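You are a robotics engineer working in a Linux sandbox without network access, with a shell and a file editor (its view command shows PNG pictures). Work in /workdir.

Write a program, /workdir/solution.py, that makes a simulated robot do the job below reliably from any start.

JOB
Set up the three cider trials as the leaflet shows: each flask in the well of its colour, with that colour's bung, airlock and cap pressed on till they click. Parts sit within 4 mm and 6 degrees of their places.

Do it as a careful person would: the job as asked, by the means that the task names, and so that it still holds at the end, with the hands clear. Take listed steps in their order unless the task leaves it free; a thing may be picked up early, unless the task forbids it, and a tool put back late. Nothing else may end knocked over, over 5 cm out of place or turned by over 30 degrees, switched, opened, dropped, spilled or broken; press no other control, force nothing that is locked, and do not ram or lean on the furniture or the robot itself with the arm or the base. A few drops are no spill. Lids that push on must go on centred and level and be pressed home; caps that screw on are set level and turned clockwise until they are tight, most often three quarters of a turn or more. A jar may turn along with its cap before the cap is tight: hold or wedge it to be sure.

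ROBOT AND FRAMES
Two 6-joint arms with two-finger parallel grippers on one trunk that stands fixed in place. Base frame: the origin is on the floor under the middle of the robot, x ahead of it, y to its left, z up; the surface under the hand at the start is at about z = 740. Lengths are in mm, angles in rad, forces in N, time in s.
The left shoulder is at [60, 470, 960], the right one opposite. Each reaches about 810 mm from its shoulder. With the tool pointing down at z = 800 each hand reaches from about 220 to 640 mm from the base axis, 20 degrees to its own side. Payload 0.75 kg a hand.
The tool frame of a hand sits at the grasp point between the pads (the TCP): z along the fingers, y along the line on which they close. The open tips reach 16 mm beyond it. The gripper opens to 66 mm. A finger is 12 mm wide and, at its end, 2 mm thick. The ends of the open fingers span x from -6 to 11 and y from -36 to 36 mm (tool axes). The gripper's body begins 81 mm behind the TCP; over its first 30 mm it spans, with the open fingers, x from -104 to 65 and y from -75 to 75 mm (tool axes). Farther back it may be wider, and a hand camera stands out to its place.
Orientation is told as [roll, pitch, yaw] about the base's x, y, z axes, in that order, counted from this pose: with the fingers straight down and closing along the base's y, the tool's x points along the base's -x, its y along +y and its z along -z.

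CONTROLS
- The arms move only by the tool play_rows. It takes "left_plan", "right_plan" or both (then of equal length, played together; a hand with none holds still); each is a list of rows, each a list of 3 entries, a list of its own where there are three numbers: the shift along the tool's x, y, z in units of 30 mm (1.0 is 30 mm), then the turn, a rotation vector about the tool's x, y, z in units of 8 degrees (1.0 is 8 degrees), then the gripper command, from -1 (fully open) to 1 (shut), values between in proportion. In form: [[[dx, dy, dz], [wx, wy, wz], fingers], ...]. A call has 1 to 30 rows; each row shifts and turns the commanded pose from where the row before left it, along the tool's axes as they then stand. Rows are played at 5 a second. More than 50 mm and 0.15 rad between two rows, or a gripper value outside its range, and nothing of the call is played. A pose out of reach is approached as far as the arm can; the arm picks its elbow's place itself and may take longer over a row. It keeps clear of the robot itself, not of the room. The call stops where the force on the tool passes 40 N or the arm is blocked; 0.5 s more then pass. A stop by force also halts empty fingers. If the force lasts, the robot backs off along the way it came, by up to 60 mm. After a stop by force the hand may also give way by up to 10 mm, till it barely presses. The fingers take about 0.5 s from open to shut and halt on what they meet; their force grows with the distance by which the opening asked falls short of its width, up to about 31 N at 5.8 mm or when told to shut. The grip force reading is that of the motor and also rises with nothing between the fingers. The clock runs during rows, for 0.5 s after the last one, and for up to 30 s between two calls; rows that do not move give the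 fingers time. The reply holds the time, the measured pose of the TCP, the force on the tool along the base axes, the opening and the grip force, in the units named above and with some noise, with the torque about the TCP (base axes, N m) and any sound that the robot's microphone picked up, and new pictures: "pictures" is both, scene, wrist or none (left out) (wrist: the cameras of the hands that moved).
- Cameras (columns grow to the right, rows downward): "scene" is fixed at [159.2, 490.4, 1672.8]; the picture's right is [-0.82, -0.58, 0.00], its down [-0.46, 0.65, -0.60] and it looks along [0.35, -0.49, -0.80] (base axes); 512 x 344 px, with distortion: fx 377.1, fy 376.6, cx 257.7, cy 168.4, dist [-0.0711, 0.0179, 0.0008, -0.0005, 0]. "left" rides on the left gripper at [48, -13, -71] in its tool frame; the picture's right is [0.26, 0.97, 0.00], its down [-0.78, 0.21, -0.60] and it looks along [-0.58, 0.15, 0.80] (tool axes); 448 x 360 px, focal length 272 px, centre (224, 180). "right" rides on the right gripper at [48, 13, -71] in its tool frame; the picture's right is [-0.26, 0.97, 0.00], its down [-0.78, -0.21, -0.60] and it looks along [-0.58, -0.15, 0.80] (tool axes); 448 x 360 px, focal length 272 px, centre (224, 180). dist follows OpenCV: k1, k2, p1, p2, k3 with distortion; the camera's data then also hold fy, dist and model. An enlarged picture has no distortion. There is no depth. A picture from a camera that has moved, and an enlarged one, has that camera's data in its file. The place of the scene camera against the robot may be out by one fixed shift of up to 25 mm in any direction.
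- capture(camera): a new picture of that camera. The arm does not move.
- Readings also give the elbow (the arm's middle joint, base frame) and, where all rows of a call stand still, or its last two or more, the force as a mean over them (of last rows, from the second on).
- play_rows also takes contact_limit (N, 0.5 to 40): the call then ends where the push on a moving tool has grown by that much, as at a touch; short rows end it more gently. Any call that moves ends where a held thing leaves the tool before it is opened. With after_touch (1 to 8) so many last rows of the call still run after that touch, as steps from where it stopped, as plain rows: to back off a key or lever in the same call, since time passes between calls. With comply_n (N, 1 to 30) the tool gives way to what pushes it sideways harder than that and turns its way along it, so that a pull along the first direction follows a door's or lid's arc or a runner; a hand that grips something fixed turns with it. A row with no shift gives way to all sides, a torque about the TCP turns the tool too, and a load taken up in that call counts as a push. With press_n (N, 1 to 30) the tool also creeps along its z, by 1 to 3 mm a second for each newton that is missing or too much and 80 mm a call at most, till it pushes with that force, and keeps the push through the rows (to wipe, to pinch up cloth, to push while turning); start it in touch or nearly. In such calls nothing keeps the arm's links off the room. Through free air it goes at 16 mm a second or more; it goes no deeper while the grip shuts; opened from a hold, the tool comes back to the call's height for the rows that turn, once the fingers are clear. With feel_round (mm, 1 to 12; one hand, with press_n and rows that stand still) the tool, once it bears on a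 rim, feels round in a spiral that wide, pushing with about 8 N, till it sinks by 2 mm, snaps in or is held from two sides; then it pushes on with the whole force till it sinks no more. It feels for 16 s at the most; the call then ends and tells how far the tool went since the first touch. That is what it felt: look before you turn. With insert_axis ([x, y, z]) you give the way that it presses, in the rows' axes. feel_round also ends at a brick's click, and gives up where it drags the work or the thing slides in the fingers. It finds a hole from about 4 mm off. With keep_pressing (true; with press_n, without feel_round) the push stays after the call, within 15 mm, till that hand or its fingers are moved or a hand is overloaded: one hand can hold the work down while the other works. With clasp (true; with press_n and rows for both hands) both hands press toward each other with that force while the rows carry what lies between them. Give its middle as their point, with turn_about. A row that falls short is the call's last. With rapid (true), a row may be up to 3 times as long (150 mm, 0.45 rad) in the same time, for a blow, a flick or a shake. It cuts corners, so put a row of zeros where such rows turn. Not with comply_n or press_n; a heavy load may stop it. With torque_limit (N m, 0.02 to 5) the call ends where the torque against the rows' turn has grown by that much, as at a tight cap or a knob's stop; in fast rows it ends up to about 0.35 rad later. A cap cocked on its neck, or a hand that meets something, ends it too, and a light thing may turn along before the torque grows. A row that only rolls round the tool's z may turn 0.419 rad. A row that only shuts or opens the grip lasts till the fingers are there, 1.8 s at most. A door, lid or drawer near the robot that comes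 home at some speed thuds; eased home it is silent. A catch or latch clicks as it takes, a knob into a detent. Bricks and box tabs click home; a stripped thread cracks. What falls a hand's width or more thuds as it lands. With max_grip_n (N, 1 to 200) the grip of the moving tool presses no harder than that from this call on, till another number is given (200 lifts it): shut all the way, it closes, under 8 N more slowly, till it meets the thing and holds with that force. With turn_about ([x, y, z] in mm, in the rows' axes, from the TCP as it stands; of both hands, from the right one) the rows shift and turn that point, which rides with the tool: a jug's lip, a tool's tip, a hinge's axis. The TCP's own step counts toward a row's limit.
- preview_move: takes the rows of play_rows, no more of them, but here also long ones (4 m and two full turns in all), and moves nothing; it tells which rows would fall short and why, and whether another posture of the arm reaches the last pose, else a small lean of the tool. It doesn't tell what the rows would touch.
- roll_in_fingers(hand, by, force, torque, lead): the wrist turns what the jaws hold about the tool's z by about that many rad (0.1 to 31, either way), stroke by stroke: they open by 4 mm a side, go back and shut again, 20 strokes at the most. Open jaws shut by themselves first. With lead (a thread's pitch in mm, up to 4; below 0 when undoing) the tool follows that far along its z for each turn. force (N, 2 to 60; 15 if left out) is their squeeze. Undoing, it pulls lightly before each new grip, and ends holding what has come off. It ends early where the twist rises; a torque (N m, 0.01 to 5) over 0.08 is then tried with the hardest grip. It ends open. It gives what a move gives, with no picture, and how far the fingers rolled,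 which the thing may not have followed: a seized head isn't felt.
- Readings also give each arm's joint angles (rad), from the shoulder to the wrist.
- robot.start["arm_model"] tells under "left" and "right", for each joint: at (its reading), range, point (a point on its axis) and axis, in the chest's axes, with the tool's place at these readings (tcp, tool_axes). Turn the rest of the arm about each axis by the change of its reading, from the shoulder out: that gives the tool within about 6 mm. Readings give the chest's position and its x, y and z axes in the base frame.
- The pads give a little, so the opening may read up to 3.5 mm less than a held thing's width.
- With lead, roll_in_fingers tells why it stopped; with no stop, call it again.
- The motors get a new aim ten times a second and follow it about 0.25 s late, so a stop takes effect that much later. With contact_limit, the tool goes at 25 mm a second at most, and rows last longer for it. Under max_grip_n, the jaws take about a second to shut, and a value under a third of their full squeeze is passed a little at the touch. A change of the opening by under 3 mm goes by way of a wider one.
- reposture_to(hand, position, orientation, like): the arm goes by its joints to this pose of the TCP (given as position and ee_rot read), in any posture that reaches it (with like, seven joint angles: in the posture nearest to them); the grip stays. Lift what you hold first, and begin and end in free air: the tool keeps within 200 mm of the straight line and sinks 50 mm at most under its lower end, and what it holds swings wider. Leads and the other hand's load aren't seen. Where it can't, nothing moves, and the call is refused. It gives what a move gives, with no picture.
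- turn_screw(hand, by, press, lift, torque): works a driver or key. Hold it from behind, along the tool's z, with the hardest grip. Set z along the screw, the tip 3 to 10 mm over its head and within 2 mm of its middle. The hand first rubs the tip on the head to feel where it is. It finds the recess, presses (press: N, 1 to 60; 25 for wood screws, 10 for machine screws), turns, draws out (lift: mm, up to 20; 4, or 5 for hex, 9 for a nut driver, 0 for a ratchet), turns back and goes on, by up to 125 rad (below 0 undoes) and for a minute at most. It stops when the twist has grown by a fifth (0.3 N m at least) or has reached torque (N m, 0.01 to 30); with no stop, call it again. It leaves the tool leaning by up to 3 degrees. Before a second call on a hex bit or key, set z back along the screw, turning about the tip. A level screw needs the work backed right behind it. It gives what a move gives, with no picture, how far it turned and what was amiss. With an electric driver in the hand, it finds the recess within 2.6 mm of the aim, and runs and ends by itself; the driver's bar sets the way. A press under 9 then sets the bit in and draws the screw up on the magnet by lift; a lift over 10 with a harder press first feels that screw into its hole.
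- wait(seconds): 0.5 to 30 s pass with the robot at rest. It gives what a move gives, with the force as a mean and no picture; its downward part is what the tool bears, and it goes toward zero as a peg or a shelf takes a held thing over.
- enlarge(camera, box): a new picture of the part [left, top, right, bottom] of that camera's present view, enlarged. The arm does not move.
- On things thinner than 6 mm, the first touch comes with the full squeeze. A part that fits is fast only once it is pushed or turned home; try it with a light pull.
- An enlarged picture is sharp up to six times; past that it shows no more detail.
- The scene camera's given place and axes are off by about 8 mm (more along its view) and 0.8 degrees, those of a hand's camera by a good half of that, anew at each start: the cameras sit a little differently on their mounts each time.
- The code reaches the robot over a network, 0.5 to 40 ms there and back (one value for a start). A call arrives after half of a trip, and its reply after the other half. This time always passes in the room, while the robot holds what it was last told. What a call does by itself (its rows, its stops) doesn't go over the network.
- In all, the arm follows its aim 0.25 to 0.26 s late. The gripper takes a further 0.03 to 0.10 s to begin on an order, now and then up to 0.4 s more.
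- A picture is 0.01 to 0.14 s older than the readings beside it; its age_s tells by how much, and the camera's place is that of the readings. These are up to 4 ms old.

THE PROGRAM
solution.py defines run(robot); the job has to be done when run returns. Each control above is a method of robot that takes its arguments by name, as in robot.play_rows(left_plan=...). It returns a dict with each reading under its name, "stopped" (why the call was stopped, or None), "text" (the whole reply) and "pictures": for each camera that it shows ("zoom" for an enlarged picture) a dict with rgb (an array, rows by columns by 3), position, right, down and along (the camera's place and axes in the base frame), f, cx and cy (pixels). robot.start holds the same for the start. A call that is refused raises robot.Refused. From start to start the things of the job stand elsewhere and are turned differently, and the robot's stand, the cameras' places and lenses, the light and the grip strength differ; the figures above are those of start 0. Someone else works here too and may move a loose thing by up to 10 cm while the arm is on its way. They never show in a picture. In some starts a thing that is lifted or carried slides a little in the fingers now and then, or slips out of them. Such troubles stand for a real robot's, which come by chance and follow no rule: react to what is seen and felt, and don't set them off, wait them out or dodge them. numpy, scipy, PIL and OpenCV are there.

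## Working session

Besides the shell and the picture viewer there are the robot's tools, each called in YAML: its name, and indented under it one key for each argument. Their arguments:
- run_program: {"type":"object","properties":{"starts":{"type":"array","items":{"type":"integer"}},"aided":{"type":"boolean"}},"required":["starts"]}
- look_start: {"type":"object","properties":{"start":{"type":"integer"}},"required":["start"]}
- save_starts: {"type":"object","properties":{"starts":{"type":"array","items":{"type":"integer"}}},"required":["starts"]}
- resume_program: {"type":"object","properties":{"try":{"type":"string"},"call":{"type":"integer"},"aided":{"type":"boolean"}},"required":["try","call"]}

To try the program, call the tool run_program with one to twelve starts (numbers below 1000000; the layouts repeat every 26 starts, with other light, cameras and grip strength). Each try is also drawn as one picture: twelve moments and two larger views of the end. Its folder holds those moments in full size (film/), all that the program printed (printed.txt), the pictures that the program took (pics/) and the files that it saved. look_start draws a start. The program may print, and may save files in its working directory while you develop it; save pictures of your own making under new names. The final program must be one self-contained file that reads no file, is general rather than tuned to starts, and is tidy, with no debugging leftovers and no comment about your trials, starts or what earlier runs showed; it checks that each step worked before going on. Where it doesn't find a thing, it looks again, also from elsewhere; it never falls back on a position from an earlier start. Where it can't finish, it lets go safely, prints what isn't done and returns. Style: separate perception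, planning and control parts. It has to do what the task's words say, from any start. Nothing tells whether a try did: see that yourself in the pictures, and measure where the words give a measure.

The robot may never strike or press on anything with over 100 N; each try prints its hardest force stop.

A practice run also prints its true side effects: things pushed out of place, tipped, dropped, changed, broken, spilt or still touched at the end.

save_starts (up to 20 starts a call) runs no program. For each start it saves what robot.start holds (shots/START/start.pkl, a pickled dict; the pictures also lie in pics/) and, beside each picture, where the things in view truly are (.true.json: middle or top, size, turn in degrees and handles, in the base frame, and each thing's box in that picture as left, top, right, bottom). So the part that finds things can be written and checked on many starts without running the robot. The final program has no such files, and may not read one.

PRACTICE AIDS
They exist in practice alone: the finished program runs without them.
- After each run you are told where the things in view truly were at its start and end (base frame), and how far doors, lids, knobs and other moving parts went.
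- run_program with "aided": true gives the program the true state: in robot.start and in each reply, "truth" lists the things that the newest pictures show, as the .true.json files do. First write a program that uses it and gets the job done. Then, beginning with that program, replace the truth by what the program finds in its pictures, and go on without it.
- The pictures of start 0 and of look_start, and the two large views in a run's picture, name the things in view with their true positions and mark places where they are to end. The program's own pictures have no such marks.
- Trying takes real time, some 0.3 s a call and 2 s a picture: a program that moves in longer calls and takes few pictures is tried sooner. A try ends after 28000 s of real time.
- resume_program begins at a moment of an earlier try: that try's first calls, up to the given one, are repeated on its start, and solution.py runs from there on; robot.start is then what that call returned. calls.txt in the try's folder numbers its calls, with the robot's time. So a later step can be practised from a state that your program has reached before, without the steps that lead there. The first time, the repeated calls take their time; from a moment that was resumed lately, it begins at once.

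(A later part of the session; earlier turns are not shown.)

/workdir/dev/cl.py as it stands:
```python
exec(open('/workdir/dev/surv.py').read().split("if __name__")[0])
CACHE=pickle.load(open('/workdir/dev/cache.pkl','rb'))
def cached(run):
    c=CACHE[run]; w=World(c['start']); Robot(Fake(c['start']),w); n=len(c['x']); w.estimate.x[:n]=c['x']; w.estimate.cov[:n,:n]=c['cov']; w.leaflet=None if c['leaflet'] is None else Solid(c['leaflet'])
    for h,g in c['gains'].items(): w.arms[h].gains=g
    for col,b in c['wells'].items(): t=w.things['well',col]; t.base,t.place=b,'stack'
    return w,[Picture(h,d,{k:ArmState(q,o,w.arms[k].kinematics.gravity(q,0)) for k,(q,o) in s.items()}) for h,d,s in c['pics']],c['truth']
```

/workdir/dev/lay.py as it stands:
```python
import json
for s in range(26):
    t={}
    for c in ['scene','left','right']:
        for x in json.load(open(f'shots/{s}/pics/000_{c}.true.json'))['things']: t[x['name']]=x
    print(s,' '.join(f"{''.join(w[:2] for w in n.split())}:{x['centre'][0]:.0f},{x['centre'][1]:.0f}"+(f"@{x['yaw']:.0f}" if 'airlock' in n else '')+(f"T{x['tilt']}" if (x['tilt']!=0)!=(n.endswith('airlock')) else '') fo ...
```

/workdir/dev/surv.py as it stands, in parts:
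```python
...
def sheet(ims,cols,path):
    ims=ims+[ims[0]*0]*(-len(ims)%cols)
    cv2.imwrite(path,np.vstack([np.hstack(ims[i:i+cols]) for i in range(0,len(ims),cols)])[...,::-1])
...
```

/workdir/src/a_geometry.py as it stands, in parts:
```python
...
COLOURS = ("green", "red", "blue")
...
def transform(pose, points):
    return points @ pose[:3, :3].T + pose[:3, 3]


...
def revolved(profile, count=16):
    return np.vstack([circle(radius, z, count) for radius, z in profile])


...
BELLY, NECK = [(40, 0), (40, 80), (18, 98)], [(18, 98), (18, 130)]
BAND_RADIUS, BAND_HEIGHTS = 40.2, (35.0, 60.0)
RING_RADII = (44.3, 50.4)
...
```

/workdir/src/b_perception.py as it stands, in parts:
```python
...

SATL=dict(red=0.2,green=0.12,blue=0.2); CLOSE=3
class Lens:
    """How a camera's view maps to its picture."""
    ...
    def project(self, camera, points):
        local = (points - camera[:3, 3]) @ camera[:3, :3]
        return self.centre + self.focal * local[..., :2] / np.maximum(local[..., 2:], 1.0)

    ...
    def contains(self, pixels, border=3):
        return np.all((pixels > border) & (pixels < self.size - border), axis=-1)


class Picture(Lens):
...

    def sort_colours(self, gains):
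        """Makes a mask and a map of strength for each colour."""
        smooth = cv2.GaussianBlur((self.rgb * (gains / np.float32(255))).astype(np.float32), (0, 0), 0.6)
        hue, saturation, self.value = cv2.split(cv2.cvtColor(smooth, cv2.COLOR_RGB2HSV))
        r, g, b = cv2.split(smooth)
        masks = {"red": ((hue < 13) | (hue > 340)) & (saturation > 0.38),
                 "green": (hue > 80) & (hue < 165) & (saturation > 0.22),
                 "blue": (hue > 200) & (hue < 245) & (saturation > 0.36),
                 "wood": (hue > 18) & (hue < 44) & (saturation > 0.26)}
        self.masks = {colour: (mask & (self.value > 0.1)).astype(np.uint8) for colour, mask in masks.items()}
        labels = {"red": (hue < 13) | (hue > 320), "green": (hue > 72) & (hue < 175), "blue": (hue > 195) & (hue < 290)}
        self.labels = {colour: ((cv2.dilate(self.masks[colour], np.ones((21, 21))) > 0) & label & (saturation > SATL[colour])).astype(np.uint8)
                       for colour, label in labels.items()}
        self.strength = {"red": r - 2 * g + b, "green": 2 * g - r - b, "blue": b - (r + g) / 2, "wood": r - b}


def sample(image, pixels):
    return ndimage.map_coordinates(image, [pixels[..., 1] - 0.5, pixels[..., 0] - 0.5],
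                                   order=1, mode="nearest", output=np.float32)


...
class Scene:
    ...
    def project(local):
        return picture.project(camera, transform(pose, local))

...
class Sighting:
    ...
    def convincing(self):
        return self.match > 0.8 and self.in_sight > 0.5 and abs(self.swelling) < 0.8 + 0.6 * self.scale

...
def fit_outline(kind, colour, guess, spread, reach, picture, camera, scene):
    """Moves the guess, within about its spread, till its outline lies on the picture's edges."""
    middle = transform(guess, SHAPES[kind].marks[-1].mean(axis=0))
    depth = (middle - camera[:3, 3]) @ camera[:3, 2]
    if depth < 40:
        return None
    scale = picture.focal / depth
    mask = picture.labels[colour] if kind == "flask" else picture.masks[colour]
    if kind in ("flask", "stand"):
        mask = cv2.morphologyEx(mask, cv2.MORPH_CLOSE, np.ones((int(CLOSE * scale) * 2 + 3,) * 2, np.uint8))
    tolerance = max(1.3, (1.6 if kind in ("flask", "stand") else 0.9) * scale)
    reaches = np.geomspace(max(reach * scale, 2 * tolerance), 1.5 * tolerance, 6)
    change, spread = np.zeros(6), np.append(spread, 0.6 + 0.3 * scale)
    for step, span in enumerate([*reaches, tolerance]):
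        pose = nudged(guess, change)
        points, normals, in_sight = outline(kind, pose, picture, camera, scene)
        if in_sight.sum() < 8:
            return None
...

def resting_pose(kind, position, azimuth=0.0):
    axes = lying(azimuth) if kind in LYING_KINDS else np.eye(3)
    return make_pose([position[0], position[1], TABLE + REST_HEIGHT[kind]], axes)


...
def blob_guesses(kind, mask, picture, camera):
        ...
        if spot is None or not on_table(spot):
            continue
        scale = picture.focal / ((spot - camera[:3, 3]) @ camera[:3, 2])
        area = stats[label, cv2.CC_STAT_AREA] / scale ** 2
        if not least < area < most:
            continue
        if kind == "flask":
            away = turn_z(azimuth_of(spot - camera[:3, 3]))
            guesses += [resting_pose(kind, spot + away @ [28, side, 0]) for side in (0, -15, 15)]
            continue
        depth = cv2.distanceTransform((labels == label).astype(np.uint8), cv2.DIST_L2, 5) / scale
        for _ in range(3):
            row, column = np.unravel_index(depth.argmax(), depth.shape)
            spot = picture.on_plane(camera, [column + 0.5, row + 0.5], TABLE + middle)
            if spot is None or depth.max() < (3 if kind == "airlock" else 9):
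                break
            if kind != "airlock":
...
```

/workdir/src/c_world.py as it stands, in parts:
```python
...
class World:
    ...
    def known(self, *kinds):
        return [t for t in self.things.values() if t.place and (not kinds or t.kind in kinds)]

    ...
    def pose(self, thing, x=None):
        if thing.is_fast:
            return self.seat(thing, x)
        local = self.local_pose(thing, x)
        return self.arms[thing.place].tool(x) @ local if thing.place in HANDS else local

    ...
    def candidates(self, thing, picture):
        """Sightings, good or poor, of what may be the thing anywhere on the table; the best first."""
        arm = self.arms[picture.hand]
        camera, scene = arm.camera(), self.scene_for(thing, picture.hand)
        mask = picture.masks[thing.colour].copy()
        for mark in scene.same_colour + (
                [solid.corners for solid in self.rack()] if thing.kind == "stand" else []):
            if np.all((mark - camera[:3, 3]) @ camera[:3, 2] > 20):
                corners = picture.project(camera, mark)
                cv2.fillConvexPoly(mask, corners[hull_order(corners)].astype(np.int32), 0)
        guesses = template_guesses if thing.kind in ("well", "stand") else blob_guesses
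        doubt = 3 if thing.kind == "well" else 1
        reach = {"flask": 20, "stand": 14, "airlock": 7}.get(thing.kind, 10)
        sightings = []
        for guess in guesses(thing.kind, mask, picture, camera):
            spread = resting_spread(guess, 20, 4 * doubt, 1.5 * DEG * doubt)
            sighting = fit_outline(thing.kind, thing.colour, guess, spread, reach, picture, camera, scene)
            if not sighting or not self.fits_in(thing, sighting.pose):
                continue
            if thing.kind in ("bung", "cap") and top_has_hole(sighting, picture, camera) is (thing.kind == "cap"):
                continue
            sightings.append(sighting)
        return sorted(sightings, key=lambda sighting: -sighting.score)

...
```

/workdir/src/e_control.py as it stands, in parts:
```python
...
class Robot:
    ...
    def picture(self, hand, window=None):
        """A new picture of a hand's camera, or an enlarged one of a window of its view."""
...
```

View /workdir/dev/m.png

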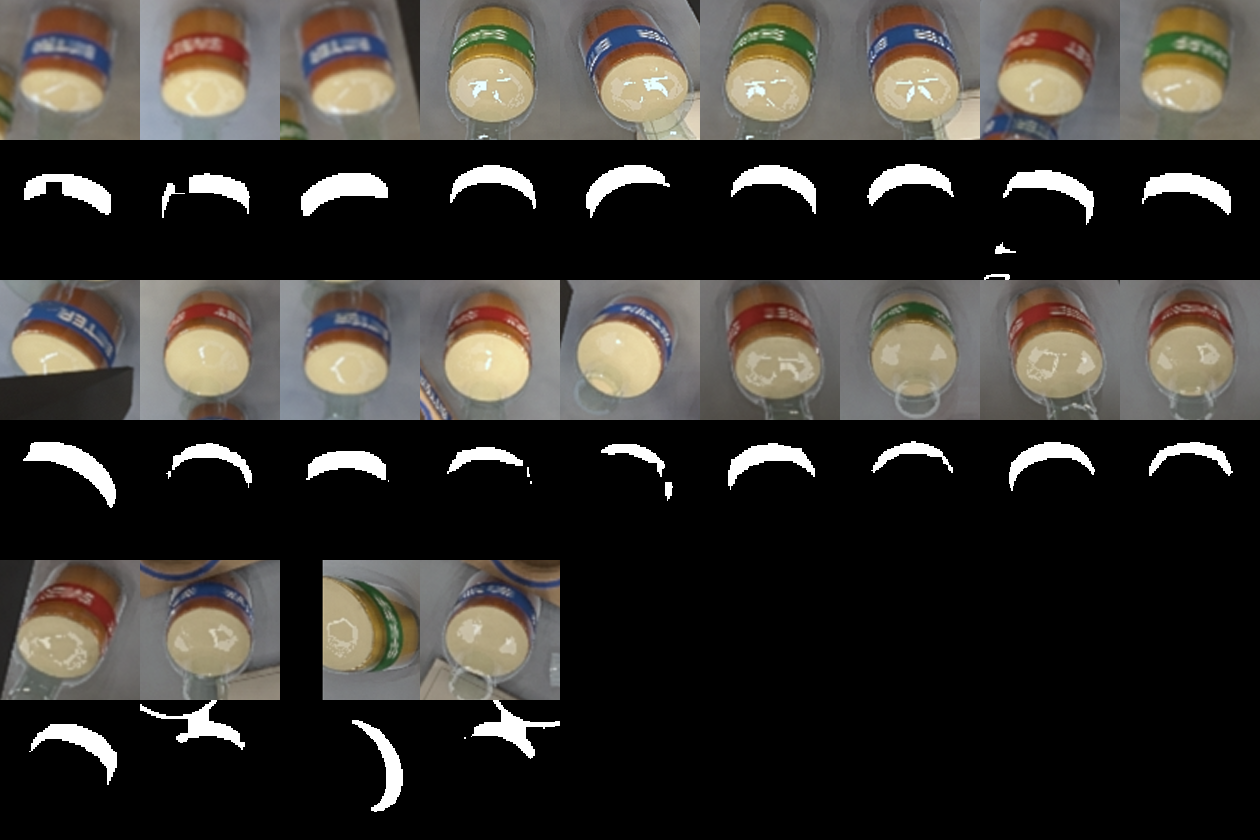

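```bash
cd /workdir; python - <<'E'
p='src/b_perception.py'; s=open(p).read()
s=s.replace('SATL=dict(red=0.2,green=0.12,blue=0.2); CLOSE=3\n','')
a=s.index('    def sort_colours'); b=s.index('def sample(')
s=s[:a]+'''    def sort_colours(self, gains):
        """Makes a mask and a map of strength for each colour, and laxer masks for the lettered labels."""
        smooth = cv2.GaussianBlur((self.rgb * (gains / np.float32(255))).astype(np.float32), (0, 0), 0.6)
        hue, saturation, self.value = cv2.split(cv2.cvtColor(smooth, cv2.COLOR_RGB2HSV))

        def mask(first_hue, last_hue, least_saturation):
            in_range = (hue - first_hue) % 360 < (last_hue - first_hue) % 360
            return (in_range & (saturation > least_saturation) & (self.value > 0.1)).astype(np.uint8)

        self.masks = {"red": mask(340, 13, 0.38), "green": mask(80, 165, 0.22), "blue": mask(200, 245, 0.36),
                      "wood": mask(18, 44, 0.26), "foam": mask(28, 75, 0.1)}
        labels = {"red": mask(320, 13, 0.2), "green": mask(72, 175, 0.12), "blue": mask(195, 290, 0.2)}
        self.labels = {colour: labels[colour] & cv2.dilate(self.masks[colour], np.ones((21, 21))) for colour in COLOURS}
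        r, g, b = cv2.split(smooth)
        self.strength = {"red": r - 2 * g + b, "green": 2 * g - r - b, "blue": b - (r + g) / 2, "wood": r - b}


'''+s[b:]
s=s.replace('int(CLOSE * scale)','int(3 * scale)')
s=s.replace('''        return self.match > 0.8 and self.in_sight > 0.5 and abs(self.swelling) < 0.8 + 0.6 * self.scale''',
'''        return (self.match > (0.6 if self.kind == "flask" else 0.8) and self.in_sight > 0.5
                and abs(self.swelling) < 0.8 + 0.6 * self.scale)''')
s=s.replace('''def resting_pose(''','''def shows_foam(sighting, picture, camera):
    """Whether the foam on the cider is where a sighted flask would have it."""
    pixels = picture.project(camera, transform(sighting.pose, revolved([(14, FOAM_HEIGHT), (28, FOAM_HEIGHT)])))
    return (sample(picture.masks["foam"], pixels) * picture.contains(pixels)).mean() > 0.45


def resting_pose(''')
s=s.replace('for side in (0, -15, 15)]','for side in (0, -22, 22)]')
open(p,'w').write(s)
p='src/a_geometry.py'; s=open(p).read()
s=s.replace('BAND_RADIUS, BAND_HEIGHTS = 40.2, (35.0, 60.0)','BAND_RADIUS, BAND_HEIGHTS, FOAM_HEIGHT = 40.2, (35.0, 60.0), 73.0')
open(p,'w').write(s)
p='src/c_world.py'; s=open(p).read()
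s=s.replace('''            sightings.append(sighting)''','''            if thing.kind == "flask" and not shows_foam(sighting, picture, camera):
                continue
            sightings.append(sighting)''')
open(p,'w').write(s)
E
python dev/fl.py
```

```text
green 33 match pct [0.74 0.77 0.82 0.85] convincing 1.0 err [ 5.88 10.3 ]
red 20 match pct [0.68 0.74 0.81 0.87] convincing 0.95 err [4.63 7.51]
blue 45 match pct [0.12 0.66 0.76 0.81] convincing 0.78 err [4.4 6.2]
(np.float64(0.62), np.float64(0.6), np.True_, '007_start3', 6, 'blue', [500.0, 7.0])
(np.float64(0.57), np.float64(0.6), np.False_, '007_start3', 6, 'blue', [500.0, 8.0])
(np.float64(0.53), np.float64(1.0), np.False_, '007_start3', 5, 'blue', [487.0, -7.0])
(np.float64(0.52), np.float64(1.0), np.False_, '007_start3', 13, 'blue', [506.0, -22.0])
(np.float64(0.52), np.float64(1.0), np.False_, '007_start3', 12, 'blue', [482.0, -3.0])
(np.float64(0.5), np.float64(1.0), np.False_, '007_start3', 12, 'blue', [482.0, -4.0])
(np.float64(0.5), np.float64(1.0), np.False_, '007_start3', 5, 'blue', [486.0, -6.0])
(np.float64(0.5), np.float64(1.0), np.False_, '007_start3', 5, 'blue', [486.0, -8.0])
```

```bash
cd /workdir; python dev/lay.py | cut -c1-260; cat > dev/t8.py <<'E'
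exec(open('/workdir/dev/cl.py').read())
for run in CACHE:
    w,pics,truth=cached(run); print(run,[(t.colour[0],w.pose(t)[:2,3].round().astype(int).tolist()) for t in w.known('well')],end='; ')
w,pics,truth=cached('007_start3'); sheet([pics[i].rgb for i in (5,6,12)],3,'dev/m.png')
E
python dev/t8.py
```

```text
0 swcifl:560,-334 shcifl:594,-478 bicifl:342,-168 rebu:450,134 reai:630,-28@-24 reca:445,226 grbu:520,319 grai:531,203@92 grca:608,412 blbu:436,-121 blai:313,217@124 blca:659,92 aist:645,235@-90
1 swcifl:617,-402 shcifl:327,19 bicifl:373,-252 rebu:680,307 reai:310,165@-50 reca:512,452 grbu:512,231 grai:460,315@125 grca:332,260 blbu:577,152 blai:274,366@152 blca:414,215 citrle:728,-70 aist:595,285@-90
2 swcifl:611,-418 shcifl:453,-497 bicifl:590,-212 rebu:494,375 reai:616,33@-3 reca:536,318 grbu:396,301 grai:502,131@-119 grca:282,-15 blbu:381,-16 blai:614,-100@27 blca:378,-169 citrle:800,-45 aist:595,185@-90
3 swcifl:430,-224 shcifl:570,-335 bicifl:549,-156 rebu:314,177 reai:315,383@101 reca:432,571 grbu:752,340 grai:617,89@67 grca:295,281 blbu:380,463 blai:501,376@165 blca:340,104 aist:595,385@-90
4 swcifl:349,-163 shcifl:613,-277 bicifl:400,-296 rebu:655,227 reai:418,286@101 reca:455,357 grbu:292,31 grai:636,424@-10 grca:534,441 blbu:321,97 blai:603,340@-141 blca:381,82 aist:586,281@-90
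5 swcifl:463,-381 shcifl:629,-411 bicifl:590,-198 rebu:514,130 reai:608,42@-65 reca:241,-60 grbu:635,314 grai:446,107@21 grca:612,-88 blbu:382,226 blai:465,210@-175 blca:672,179 aist:595,185@-90 citrle:791,-93
6 swcifl:485,-373 shcifl:649,-330 bicifl:403,-116 rebu:426,-10 reai:552,201@39 reca:536,258 grbu:456,216 grai:668,-44@-61 grca:474,369 blbu:334,15 blai:368,252@-67 blca:660,422
7 swcifl:375,-391 shcifl:574,-529 bicifl:580,-366 rebu:463,144 reai:625,-13@121 reca:480,371 grbu:282,91 grai:575,81@-90 grca:690,167 blbu:527,308 blai:728,307@25 blca:391,-132 aist:595,185@-90
8 swcifl:408,-212 shcifl:379,-49 bicifl:659,42 rebu:391,399 reai:534,497@-31 reca:597,616 grbu:617,184 grai:289,434@-168 grca:420,184 blbu:713,219 blai:743,498@56 blca:511,398
9 swcifl:480,-355 shcifl:674,-284 bicifl:304,-97 rebu:589,141 reai:584,30@-41 reca:507,325 grbu:393,434 grai:392,101@47 grca:350,23 blbu:347,281 blai:640,25@-14 blca:569,69
10 swcifl:539,-274 shcifl:487,-404 bicifl:330,-98 rebu:402,422 reai:617,-102@53 reca:511,265 grai:463,414@170 grca:233,46 blbu:400,238 blai:712,287@86 blca:683,391 aist:595,285@-90
11 swcifl:385,-230 shcifl:588,-400 bicifl:647,-280 rebu:729,264 reai:621,92@17 reca:373,204 grbu:751,383 grai:433,348@-29 grca:492,254 blbu:306,98 blai:356,21@115 blca:370,-52 aist:645,235@-90
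12 swcifl:435,-357 shcifl:523,-619 bicifl:602,-405 rebu:451,103 reai:743,238@156 reca:474,235 grbu:546,186 grai:626,10@-137 grca:328,89 blbu:365,-78 blai:544,24@173T0 blca:432,-104
13 swcifl:413,-323 shcifl:451,-552 bicifl:556,-499 rebu:533,110 reai:327,72@-146 reca:476,277 grbu:652,-138 grai:622,242@-48 grca:417,-186 blbu:449,59 blai:400,-44@71 blca:347,-133
14 swcifl:370,-194 shcifl:608,-291 bicifl:446,-402 rebu:399,273 reai:438,192@174 reca:380,343 grbu:617,147 grai:684,305@170 grca:316,-26 blbu:279,275 blai:484,331@-179 blca:386,-46 aist:595,285@-90
15 swcifl:435,-247 shcifl:273,0 bicifl:604,-125 rebu:663,326 reai:501,225@-7 reca:423,376 grbu:412,445 grai:684,402@123 grca:256,228 blbu:456,311 blai:542,327@-122 blca:350,164 aist:595,285@-90 citrle:771,18
16 swcifl:304,-305 shcifl:665,-594 bicifl:410,-510 rebu:455,233 reai:694,100@-22 reca:380,-42 grbu:529,-13 grai:382,59@-12 grca:320,-139 blbu:294,98 blai:596,-56@152 blca:577,-193 aist:595,85@-90 citrle:716,-263
17 swcifl:462,-233 shcifl:349,18 bicifl:754,-203 rebu:765,382 reai:491,381@31 reca:308,523 grbu:289,220 grai:606,568@-170 grca:513,514 blbu:596,144 blai:402,205@-3 blca:365,439 aist:595,385@-90
18 swcifl:606,-394 shcifl:380,-407 bicifl:328,-241 rebu:613,72 reai:615,-142@-166 reca:385,118 grbu:461,427 grai:476,326@79 grca:272,385 blbu:495,244 blai:359,219@124 blca:682,403 aist:595,285@-90 citrle:777,89
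19 swcifl:310,-230 shcifl:575,-337 bicifl:589,-210 rebu:393,446 reai:352,286@-2 reca:398,99 grbu:533,471 grai:648,432@-124 grca:411,312 blbu:344,40 blai:307,120@10 blca:727,327 aist:595,285@-90
20 swcifl:369,-165 shcifl:448,-446 bicifl:634,-317 rebu:565,222 reai:682,56@-130 reca:474,358 grbu:405,10 grai:328,172@-130 grca:424,-60 blbu:469,204 blai:654,109@112 blca:435,97 aist:646,245@-90
21 swcifl:558,-350 shcifl:298,-50 bicifl:607,-216 rebu:329,85 reai:355,114@71 reca:483,296 grbu:692,429 grai:372,298@-106 grca:703,322 blbu:522,414 blca:637,77 aist:595,285@-90
22 swcifl:392,-398 shcifl:670,-395 bicifl:598,-248 rebu:430,186 reai:415,-24@169 reca:477,328 grbu:459,123 grai:714,178@98 grca:446,243 blbu:340,263 blai:333,1@118 blca:387,-179 aist:595,185@-90
23 swcifl:386,-253 shcifl:550,-355 bicifl:393,-136 rebu:284,59 reai:375,424@-27 reca:455,248 grbu:524,299 grai:635,-44@-13 grca:477,431 blbu:712,273 blai:223,149@28 blca:370,-31
24 swcifl:579,-410 shcifl:606,-237 bicifl:350,-298 rebu:355,-148 reai:349,104@-119 reca:290,240 grbu:478,225 grai:682,184@135 grca:476,349 blbu:499,120 blai:569,302@168 blca:344,14 aist:595,135@-90
25 swcifl:454,-276 shcifl:548,-400 bicifl:342,-16 rebu:408,275 reai:350,490@-49 reca:304,141 grbu:511,343 grai:686,382@-165 grca:491,259 blbu:380,364 blai:545,509@-28 blca:390,89 aist:595,285@-90 citrle:756,-104
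007_start0 [('g', [540, -46]), ('r', [539, 63]), ('b', [540, -156])]; 007_start12 [('g', [539, -149]), ('r', [539, -40]), ('b', [538, -259])]; 007_start13 [('g', [544, -197]), ('r', [544, -87]), ('b', [545, -306])]; 007_start16 [('g', [485, -198]), ('r', [485, -88]), ('b', [484, -307])]; 007_start17 [('g', [491, 102]), ('r', [491, 212]), ('b', [491, -7])]; 007_start2 [('g', [490, -99]), ('r', [490, 10]), ('b', [490, -209])]; 007_start20 [('g', [540, -49]), ('r', [540, 61]), ('b', [541, -158])]; 007_start23 [('g', [491, -1]), ('r', [492, 109]), ('b', [491, -110])]; 007_start3 [('g', [500, 103]), ('r', [499, 213])]; 007_start5 [('g', [487, -98]), ('r', [486, 12]), ('b', [488, -207])]; 007_start8 [('g', [546, 152]), ('r', [547, 261]), ('b', [546, 42])]; 007_start9 [('g', [500, 0]), ('r', [500, 110]), ('b', [501, -109])]; 013_start1 [('g', [489, 5]), ('r', [487, 115]), ('b', [490, -104])]; 013_start14 [('g', [496, -4]), ('r', [497, 106]), ('b', [496, -113])]; 013_start4 [('g', [494, 0]), ('r', [493, 109]), ('b', [493, -110])]; 013_start7 [('g', [493, -98]), ('r', [493, 11]), ('b', [492, -208])]; 
```

View /workdir/dev/m.png

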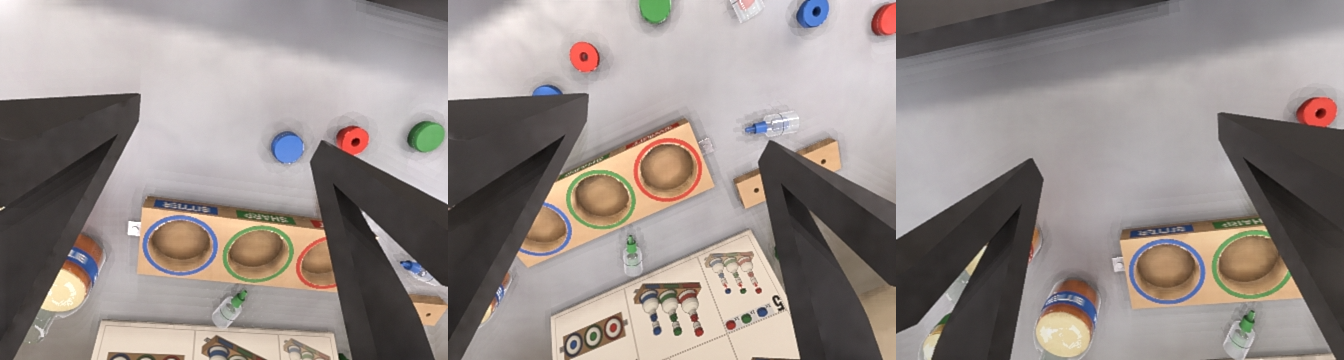

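```bash
cd /workdir && wc -l src/*.py dev/*.py && cat src/a_geometry.py
```

```text
   328 src/a_geometry.py
   403 src/b_perception.py
   456 src/c_world.py
   435 src/d_planning.py
   162 src/e_control.py
   251 src/f_skills.py
    89 src/g_job.py
    50 dev/ba0.py
    47 dev/base.py
     3 dev/build.py
    14 dev/cache.py
     7 dev/cl.py
    15 dev/colstat.py
    25 dev/cover.py
    14 dev/crops.py
    23 dev/e1.py
    31 dev/e2.py
    52 dev/fitfinger.py
    21 dev/fitflask.py
    33 dev/fitshape.py
    27 dev/fitshape2.py
    17 dev/fl.py
    20 dev/fl2.py
    26 dev/fr.py
     5 dev/fr2.py
    16 dev/fric.py
    15 dev/fric2.py
    15 dev/fric3.py
    32 dev/fric4.py
    36 dev/full.py
    21 dev/grip.py
    27 dev/kin0.py
    14 dev/lagan.py
     6 dev/lay.py
     7 dev/load.py
    10 dev/mont.py
    12 dev/montage.py
    14 dev/p1.py
    20 dev/p2.py
    25 dev/p3.py
    17 dev/p4.py
    24 dev/p5.py
    22 dev/p6.py
     9 dev/pic.py
    32 dev/quant.py
    25 dev/quant2.py
     6 dev/quant3.py
    71 dev/rec.py
    15 dev/s1.py
     7 dev/s2.py
    15 dev/s3.py
    16 dev/sim0.py
    55 dev/surv.py
     6 dev/t1.py
    13 dev/t2.py
    12 dev/t3.py
    12 dev/t4.py
     8 dev/t5.py
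     6 dev/t6.py
     8 dev/t7.py
     4 dev/t8.py
    19 dev/tau.py
    13 dev/tau2.py
    45 dev/vis0.py
    15 dev/why.py
  3299 total
"""Sets up the three cider trials: flasks into their wells, then bungs, airlocks and caps.

The parts of this file, in order:
  geometry    poses, convex solids, the shapes of the things and of the hand, arm kinematics
  perception  outlines found in the hand cameras' pictures, and a filter that estimates from
              them where the things are and how far the arms' readings are off
  planning    grasps, places to set a thing down, viewpoints and collision-free paths
  control     arm moves with friction fed forward, grips and presses
  job         the leaflet's steps, each one checked before the next

Lengths are in mm, angles in rad, forces in N. A pose is a 4 x 4 matrix.
"""
import contextlib
import functools
import itertools
import re
from dataclasses import dataclass, field

import cv2
import numpy as np
from scipy import ndimage
from scipy.spatial import ConvexHull
from scipy.spatial.transform import Rotation

# ======================================================================================
# Geometry
# ======================================================================================

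DEG = np.pi / 180
UP = np.array([0.0, 0.0, 1.0])
TABLE = 740.0
TABLE_AREA = ((190.0, 860.0), (-720.0, 720.0))
HANDS = ("left", "right")
SIDE = {"left": 1, "right": -1}
COLOURS = ("green", "red", "blue")
FINGERS_DOWN = np.diag([-1.0, 1.0, -1.0])
FULL_OPENING = 66.0


def other(hand):
    return HANDS[1 - HANDS.index(hand)]


def norm(vector):
    return float(np.linalg.norm(vector))


def rotation(vector):
    return cv2.Rodrigues(np.asarray(vector, float))[0]


def rotation_vector(matrix):
    return Rotation.from_matrix(matrix[:3, :3]).as_rotvec()


def turn_about(axis, angles):
    """Rotation matrices about a coordinate axis."""
    i, j = (axis + 1) % 3, (axis + 2) % 3
    matrices = np.zeros(np.shape(angles) + (3, 3))
    matrices[..., axis, axis] = 1
    matrices[..., i, i] = matrices[..., j, j] = np.cos(angles)
    matrices[..., j, i] = np.sin(angles)
    matrices[..., i, j] = -matrices[..., j, i]
    return matrices


turn_x, turn_y, turn_z = (functools.partial(turn_about, axis) for axis in range(3))


def make_pose(position=np.zeros(3), axes=np.eye(3)):
    pose = np.zeros(np.broadcast_shapes(np.shape(position)[:-1], axes.shape[:-2]) + (4, 4))
    pose[..., :3, :3], pose[..., :3, 3], pose[..., 3, 3] = axes, position, 1
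    return pose


def inverse(pose):
    return make_pose(-pose[:3, :3].T @ pose[:3, 3], pose[:3, :3].T)


def transform(pose, points):
    return points @ pose[:3, :3].T + pose[:3, 3]


def shifted(pose, shift):
    return make_pose(pose[..., :3, 3] + shift, pose[..., :3, :3])


def blend(start, end, share):
    turn = rotation(share * rotation_vector(end @ inverse(start)))
    return make_pose(start[:3, 3] + share * (end[:3, 3] - start[:3, 3]), turn @ start[:3, :3])


def angle_between(a, b):
    return float(np.arctan2(norm(np.cross(a, b)), a @ b))


def shortest_turn(a, b):
    """The rotation that takes direction a to direction b."""
    axis = np.cross(a, b)
    return rotation(axis / max(norm(axis), 1e-9) * angle_between(a, b))


def leaning(azimuth, tilt):
    """Tool axes with the fingers leaning from straight down towards the azimuth."""
    return turn_z(azimuth) @ turn_y(-tilt) @ FINGERS_DOWN


def lying(azimuth):
    """Axes of a thing on its side: z level towards the azimuth, y up."""
    along = np.array([np.cos(azimuth), np.sin(azimuth), 0.0])
    return np.stack([np.cross(UP, along), UP, along], axis=1)


def azimuth_of(vector):
    return float(np.arctan2(vector[1], vector[0]))


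def circle(radius, z, count):
    angles = np.linspace(0, 2 * np.pi, count, endpoint=False)
    return np.stack([radius * np.cos(angles), radius * np.sin(angles), np.full(count, z)], axis=1)


def revolved(profile, count=16):
    return np.vstack([circle(radius, z, count) for radius, z in profile])


def box(xs, ys, zs):
    return np.array(list(itertools.product(xs, ys, zs)), float)


class Solid:
    """A convex body, given by its corners."""

    def __init__(self, corners, planes=None):
        if planes is None:
            planes = np.unique(ConvexHull(corners).equations.round(5), axis=0)
        self.corners, self.planes = corners, planes
        self.centre = corners.mean(axis=0)
        self.radius = np.linalg.norm(corners - self.centre, axis=1).max()

    def at(self, pose):
        normals = self.planes[:, :3] @ pose[:3, :3].T
        offsets = self.planes[:, 3] - normals @ pose[:3, 3]
        return Solid(transform(pose, self.corners), np.column_stack([normals, offsets]))

    def distance(self, points):
        return (points @ self.planes[:, :3].T + self.planes[:, 3]).max(axis=1)

    def hides(self, eye, points, margin):
        """Which lines of sight pass through the body grown by the margin."""
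        start = self.planes[:, :3] @ eye + self.planes[:, 3] - margin
        slope = (points - eye) @ self.planes[:, :3].T
        crossing = -start / np.where(np.abs(slope) < 1e-9, 1e-9, slope)
        enter = np.where(slope < 0, crossing, 0).max(axis=1)
        leave = np.where(slope >= 0, crossing, 1).min(axis=1)
        return np.maximum(enter, 0) < np.minimum(leave, 1)

    def surface(self, spacing):
        """Points spread over the faces, about the given distance apart."""
        points = [self.corners]
        for a, b, c in self.corners[ConvexHull(self.corners).simplices]:
            steps = int(np.ceil(max(norm(a - b), norm(b - c), norm(c - a)) / spacing * 2))
            points += [[a + (b - a) * i / steps + (c - a) * j / steps]
                       for i in range(steps + 1) for j in range(steps + 1 - i)]
        points = np.vstack(points)
        _, first = np.unique(np.round(points / spacing), axis=0, return_index=True)
        return points[np.union1d(first, np.arange(len(self.corners)))]


class Shape:
    """A kind of thing, with z along its axis from its foot: its body and its coloured parts."""

    def __init__(self, body, marks=(), height=0.0, width=0.0, mass=0.0):
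        self.body = [Solid(corners) for corners in body]
        self.marks = list(marks)
        self.height, self.width, self.mass = height, width, mass
        self.skin = np.vstack([solid.surface(12) for solid in self.body] or [np.zeros((1, 3))])


PLUG, HEAD = [(10.5, 0), (12.4, 6), (12.4, 15)], [(17, 15), (17, 28), (16, 29)]
STEM, COLLAR = [(3, 0), (3.8, 4), (3.8, 14)], [(7.8, 14), (7.8, 30)]
CUP = [(8, 30), (16, 34.5), (16, 76)]
LID = [(19.5, 0), (19.5, 14.5), (18.5, 16)]
BELLY, NECK = [(40, 0), (40, 80), (18, 98)], [(18, 98), (18, 130)]
BAND_RADIUS, BAND_HEIGHTS, FOAM_HEIGHT = 40.2, (35.0, 60.0), 73.0
RING_RADII = (44.3, 50.4)
BLOCK = box((-26, 26), (-10, 10), (-85, 85))
LEAFLET_WIDTH, LEAFLET_HEIGHT, LEAFLET_DEPTH, LEAFLET_LEAN = 420.0, 265.0, 193.0, 27 * DEG
RACK_HEIGHT, RACK_REACH, WELL_DEPTH = 32.5, 58.0, 22.5

SHAPES = {
    "flask": Shape([revolved(BELLY), revolved(NECK)],
                   [revolved([(BAND_RADIUS, z) for z in BAND_HEIGHTS], 36)], 130, 36, 0.4),
    "bung": Shape([revolved(PLUG), revolved(HEAD)],
                  [revolved(PLUG, 36), revolved(HEAD, 36)], 29, 34, 0.02),
    "airlock": Shape([revolved(STEM), revolved(COLLAR), revolved(CUP)],
                     [revolved(STEM, 24), revolved(COLLAR, 24)], 76, 32, 0.02),
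    "cap": Shape([revolved(LID)], [revolved(LID, 36)], 16, 39, 0.01),
    "well": Shape([], [circle(RING_RADII[1], 0, 36)]),
    "stand": Shape([BLOCK], [BLOCK]),
}
STACK = ("flask", "bung", "airlock", "cap")
REST_HEIGHT = {"flask": 0, "bung": 0, "airlock": 16, "cap": 0, "well": RACK_HEIGHT, "stand": 10}
LYING_KINDS = ("airlock", "stand")
SEAT_HEIGHT = {"flask": -WELL_DEPTH, "bung": 116.5, "airlock": 14.5, "cap": 66.0}
SEAT_DEPTH = {"flask": WELL_DEPTH, "bung": 13.5, "airlock": 14.5, "cap": 10.0}

# The hand in its tool frame. A finger is given from its pad outwards, along +y.
TIP_Z, TIP_X = 14.7, (-0.3, 9.1)
FINGER_END = np.array([(x, y, TIP_Z) for x in TIP_X for y in (-0.35, 2.6)]
                      + [(-12.6, 2.6, -24), (20.5, 2.6, -24), (-12.6, 17.3, -24), (17.5, 17.3, -24)])
FINGER_ROOT = np.vstack([FINGER_END[4:], box((-29, 31), (3, 28), (-50, -58)),
                         box((-24, 24), (3, 26), (-80,))])
FINGER = [Solid(FINGER_END), Solid(FINGER_ROOT)]
HAND_BODY = [Solid(corners) for corners in (
    box((-25, 25), (-75, 75), (-102, -80)),
    box((-28, 28), (-26, 26), (-225, -102)),
    np.vstack([box((-104, -70), (-25, 25), (-135, -104)), box((-60, -25), (-25, 25), (-146, -120))]),
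    np.vstack([box((44, 68), (-27, 27), (-82,)), box((56,), (-27, 27), (-94, -70)),
               box((25,), (-10, 10), (-98, -88))]))]
FINGER_SKIN = np.vstack([FINGER[0].surface(6), FINGER[1].surface(14)])
BODY_SKIN = np.vstack([solid.surface(16) for solid in HAND_BODY])
FOREARM_RADIUS = 38.0


def finger_frames(opening):
    """The frames of the two fingers in the tool frame; the second one is mirrored."""
    return [make_pose([0, side * opening / 2, 0], np.diag([1.0, side, 1.0])) for side in (1, -1)]


def finger_solids(tool, opening):
    return [solid.at(tool @ frame) for frame in finger_frames(opening) for solid in FINGER]


def hand_skin(opening):
    return np.vstack([transform(frame, FINGER_SKIN) for frame in finger_frames(opening)] + [BODY_SKIN])


class Kinematics:
    """One arm. Joints: waist, shoulder, elbow, forearm roll, wrist pitch, wrist roll."""

    TOOL_AXES = np.array([[0.0, 0, 1], [0, 1, 0], [-1, 0, 0]])
    JOINTS = [0, 1, 3, 4, 5, 6]
    LEAST_WRIST_BEND = 0.22
    LEAST_ELBOW_BEND = 0.26
    MOST_FOREARM_ROLL = 2.0

    def __init__(self, model, chest):
        points = np.array(model["point"]) + chest
        self.shoulder = points[1]
        upper_arm = points[3] - points[1]
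        self.upper, self.fore = norm(upper_arm), norm(points[5] - points[3])
        self.hand = norm(np.array(model["tcp"]) + chest - points[5])
        mirror = np.sign(model["axis"][0][2])
        self.signs = np.array([mirror, 1, 1, mirror, 1, mirror])
        waist, shoulder = self.from_reading(model["at"])[:2]
        self.crank = np.arctan2(upper_arm @ turn_z(waist)[:, 0], upper_arm[2]) - shoulder
        ranges = np.sort(np.array(model["range"])[self.JOINTS] * self.signs[:, None], axis=1)
        self.low, self.high = ranges[:, 0] + 0.1, ranges[:, 1] - 0.1
        self.low[2], self.low[4] = self.crank + self.LEAST_ELBOW_BEND, self.LEAST_WRIST_BEND
        self.low[3], self.high[3] = -self.MOST_FOREARM_ROLL, self.MOST_FOREARM_ROLL

    def from_reading(self, angles):
        return np.array(angles)[self.JOINTS] * self.signs

    def links(self, q):
        """The elbow, the wrist, the forearm's axes and the tool's pose."""
        waist = turn_z(q[0])
        elbow = self.shoulder + waist @ turn_y(q[1] + self.crank)[:, 2] * self.upper
        forearm = waist @ turn_y(q[1] + q[2] - np.pi / 2)
        wrist = elbow + forearm[:, 0] * self.fore
        axes = forearm @ turn_x(q[3]) @ turn_y(q[4]) @ turn_x(q[5]) @ self.TOOL_AXES
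        return elbow, wrist, forearm, make_pose(wrist + axes[:, 2] * self.hand, axes)

    def forward(self, q):
        return self.links(q)[3]

    def solve(self, tools):
        """Joint angles with the elbow up and the wrist bent down; NaN where a pose is too far."""
        to_wrist = tools[..., :3, 3] - tools[..., :3, 2] * self.hand - self.shoulder
        span = np.linalg.norm(to_wrist, axis=-1)
        span = np.where((span > 100) & (span < self.upper + self.fore), span, np.nan)
        bend = np.arccos((span ** 2 - self.upper ** 2 - self.fore ** 2) / (2 * self.upper * self.fore))
        lift = np.arctan2(self.fore * np.sin(bend), self.upper + self.fore * np.cos(bend))
        waist, elbow = np.arctan2(to_wrist[..., 1], to_wrist[..., 0]), bend + self.crank
        shoulder = np.arccos(to_wrist[..., 2] / span) - lift - self.crank
        forearm = turn_z(waist) @ turn_y(shoulder + elbow - np.pi / 2)
        m = np.swapaxes(forearm, -1, -2) @ tools[..., :3, :3] @ self.TOOL_AXES.T
        return np.stack([waist, shoulder, elbow, np.arctan2(m[..., 1, 0], -m[..., 2, 0]),
                         np.arccos(np.clip(m[..., 0, 0], -1, 1)), np.arctan2(m[..., 0, 1], m[..., 0, 2])], axis=-1)

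    def allows(self, q):
        """Whether postures keep clear of the joints' ends and of singularities."""
        return np.all((q >= self.low) & (q <= self.high), axis=-1)

    def strain(self, q, pressing):
        """How ill postures suit fine work: stretched, near a singularity, or soft in the forearm's roll."""
        stretched = np.maximum(0.6 - (q[..., 2] - self.crank), 0) / 0.34
        straight_wrist = np.maximum(0.5 - q[..., 4], 0) / 0.28
        sway = np.abs(np.sin(q[..., 3]) * np.sin(q[..., 4]))
        return (0.6 * stretched ** 2 + 0.6 * straight_wrist ** 2 + (4 if pressing else 0.5) * sway
                + 0.2 * q[..., 3] ** 2 + 0.05 * q[..., 5] ** 2)

    def effort(self, a, b):
        """About how far the hand moves between two postures, with its turn counted in."""
        poses = [self.forward(q) for q in (a, (a + b) / 2, b)]
        steps = [inverse(first) @ second for first, second in zip(poses, poses[1:])]
        return sum(max(norm(step[:3, 3]), 200 * norm(rotation_vector(step))) for step in steps)

    def gravity(self, q, load):
        """Rough torques (N m) of the arm's weight and of a load (kg) about the joints."""
        elbow, wrist, forearm, tool = self.links(q)
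        masses = [(0.8, (self.shoulder + elbow) / 2), (0.7, (elbow + wrist) / 2),
                  (0.8, tool[:3, 3] - 120 * tool[:3, 2]), (load, tool[:3, 3])]
        joints = [(forearm[:, 1], self.shoulder, 0), (forearm[:, 1], elbow, 1),
                  (forearm[:, 0], wrist, 2), (forearm @ turn_x(q[3])[:, 1], wrist, 2)]
        torques = np.zeros(6)
        for j, (axis, pivot, first) in enumerate(joints, start=1):
            lever = sum(mass * (centre - pivot) for mass, centre in masses[first:])
            torques[j] = 9.81e-3 * (lever[0] * axis[1] - lever[1] * axis[0])
        return torques

    def forearm_solid(self, q):
        elbow, _, forearm, _ = self.links(q)
        sides = (-FOREARM_RADIUS, FOREARM_RADIUS)
        return Solid(transform(make_pose(elbow, forearm), box((-40, self.fore), sides, sides)))
```

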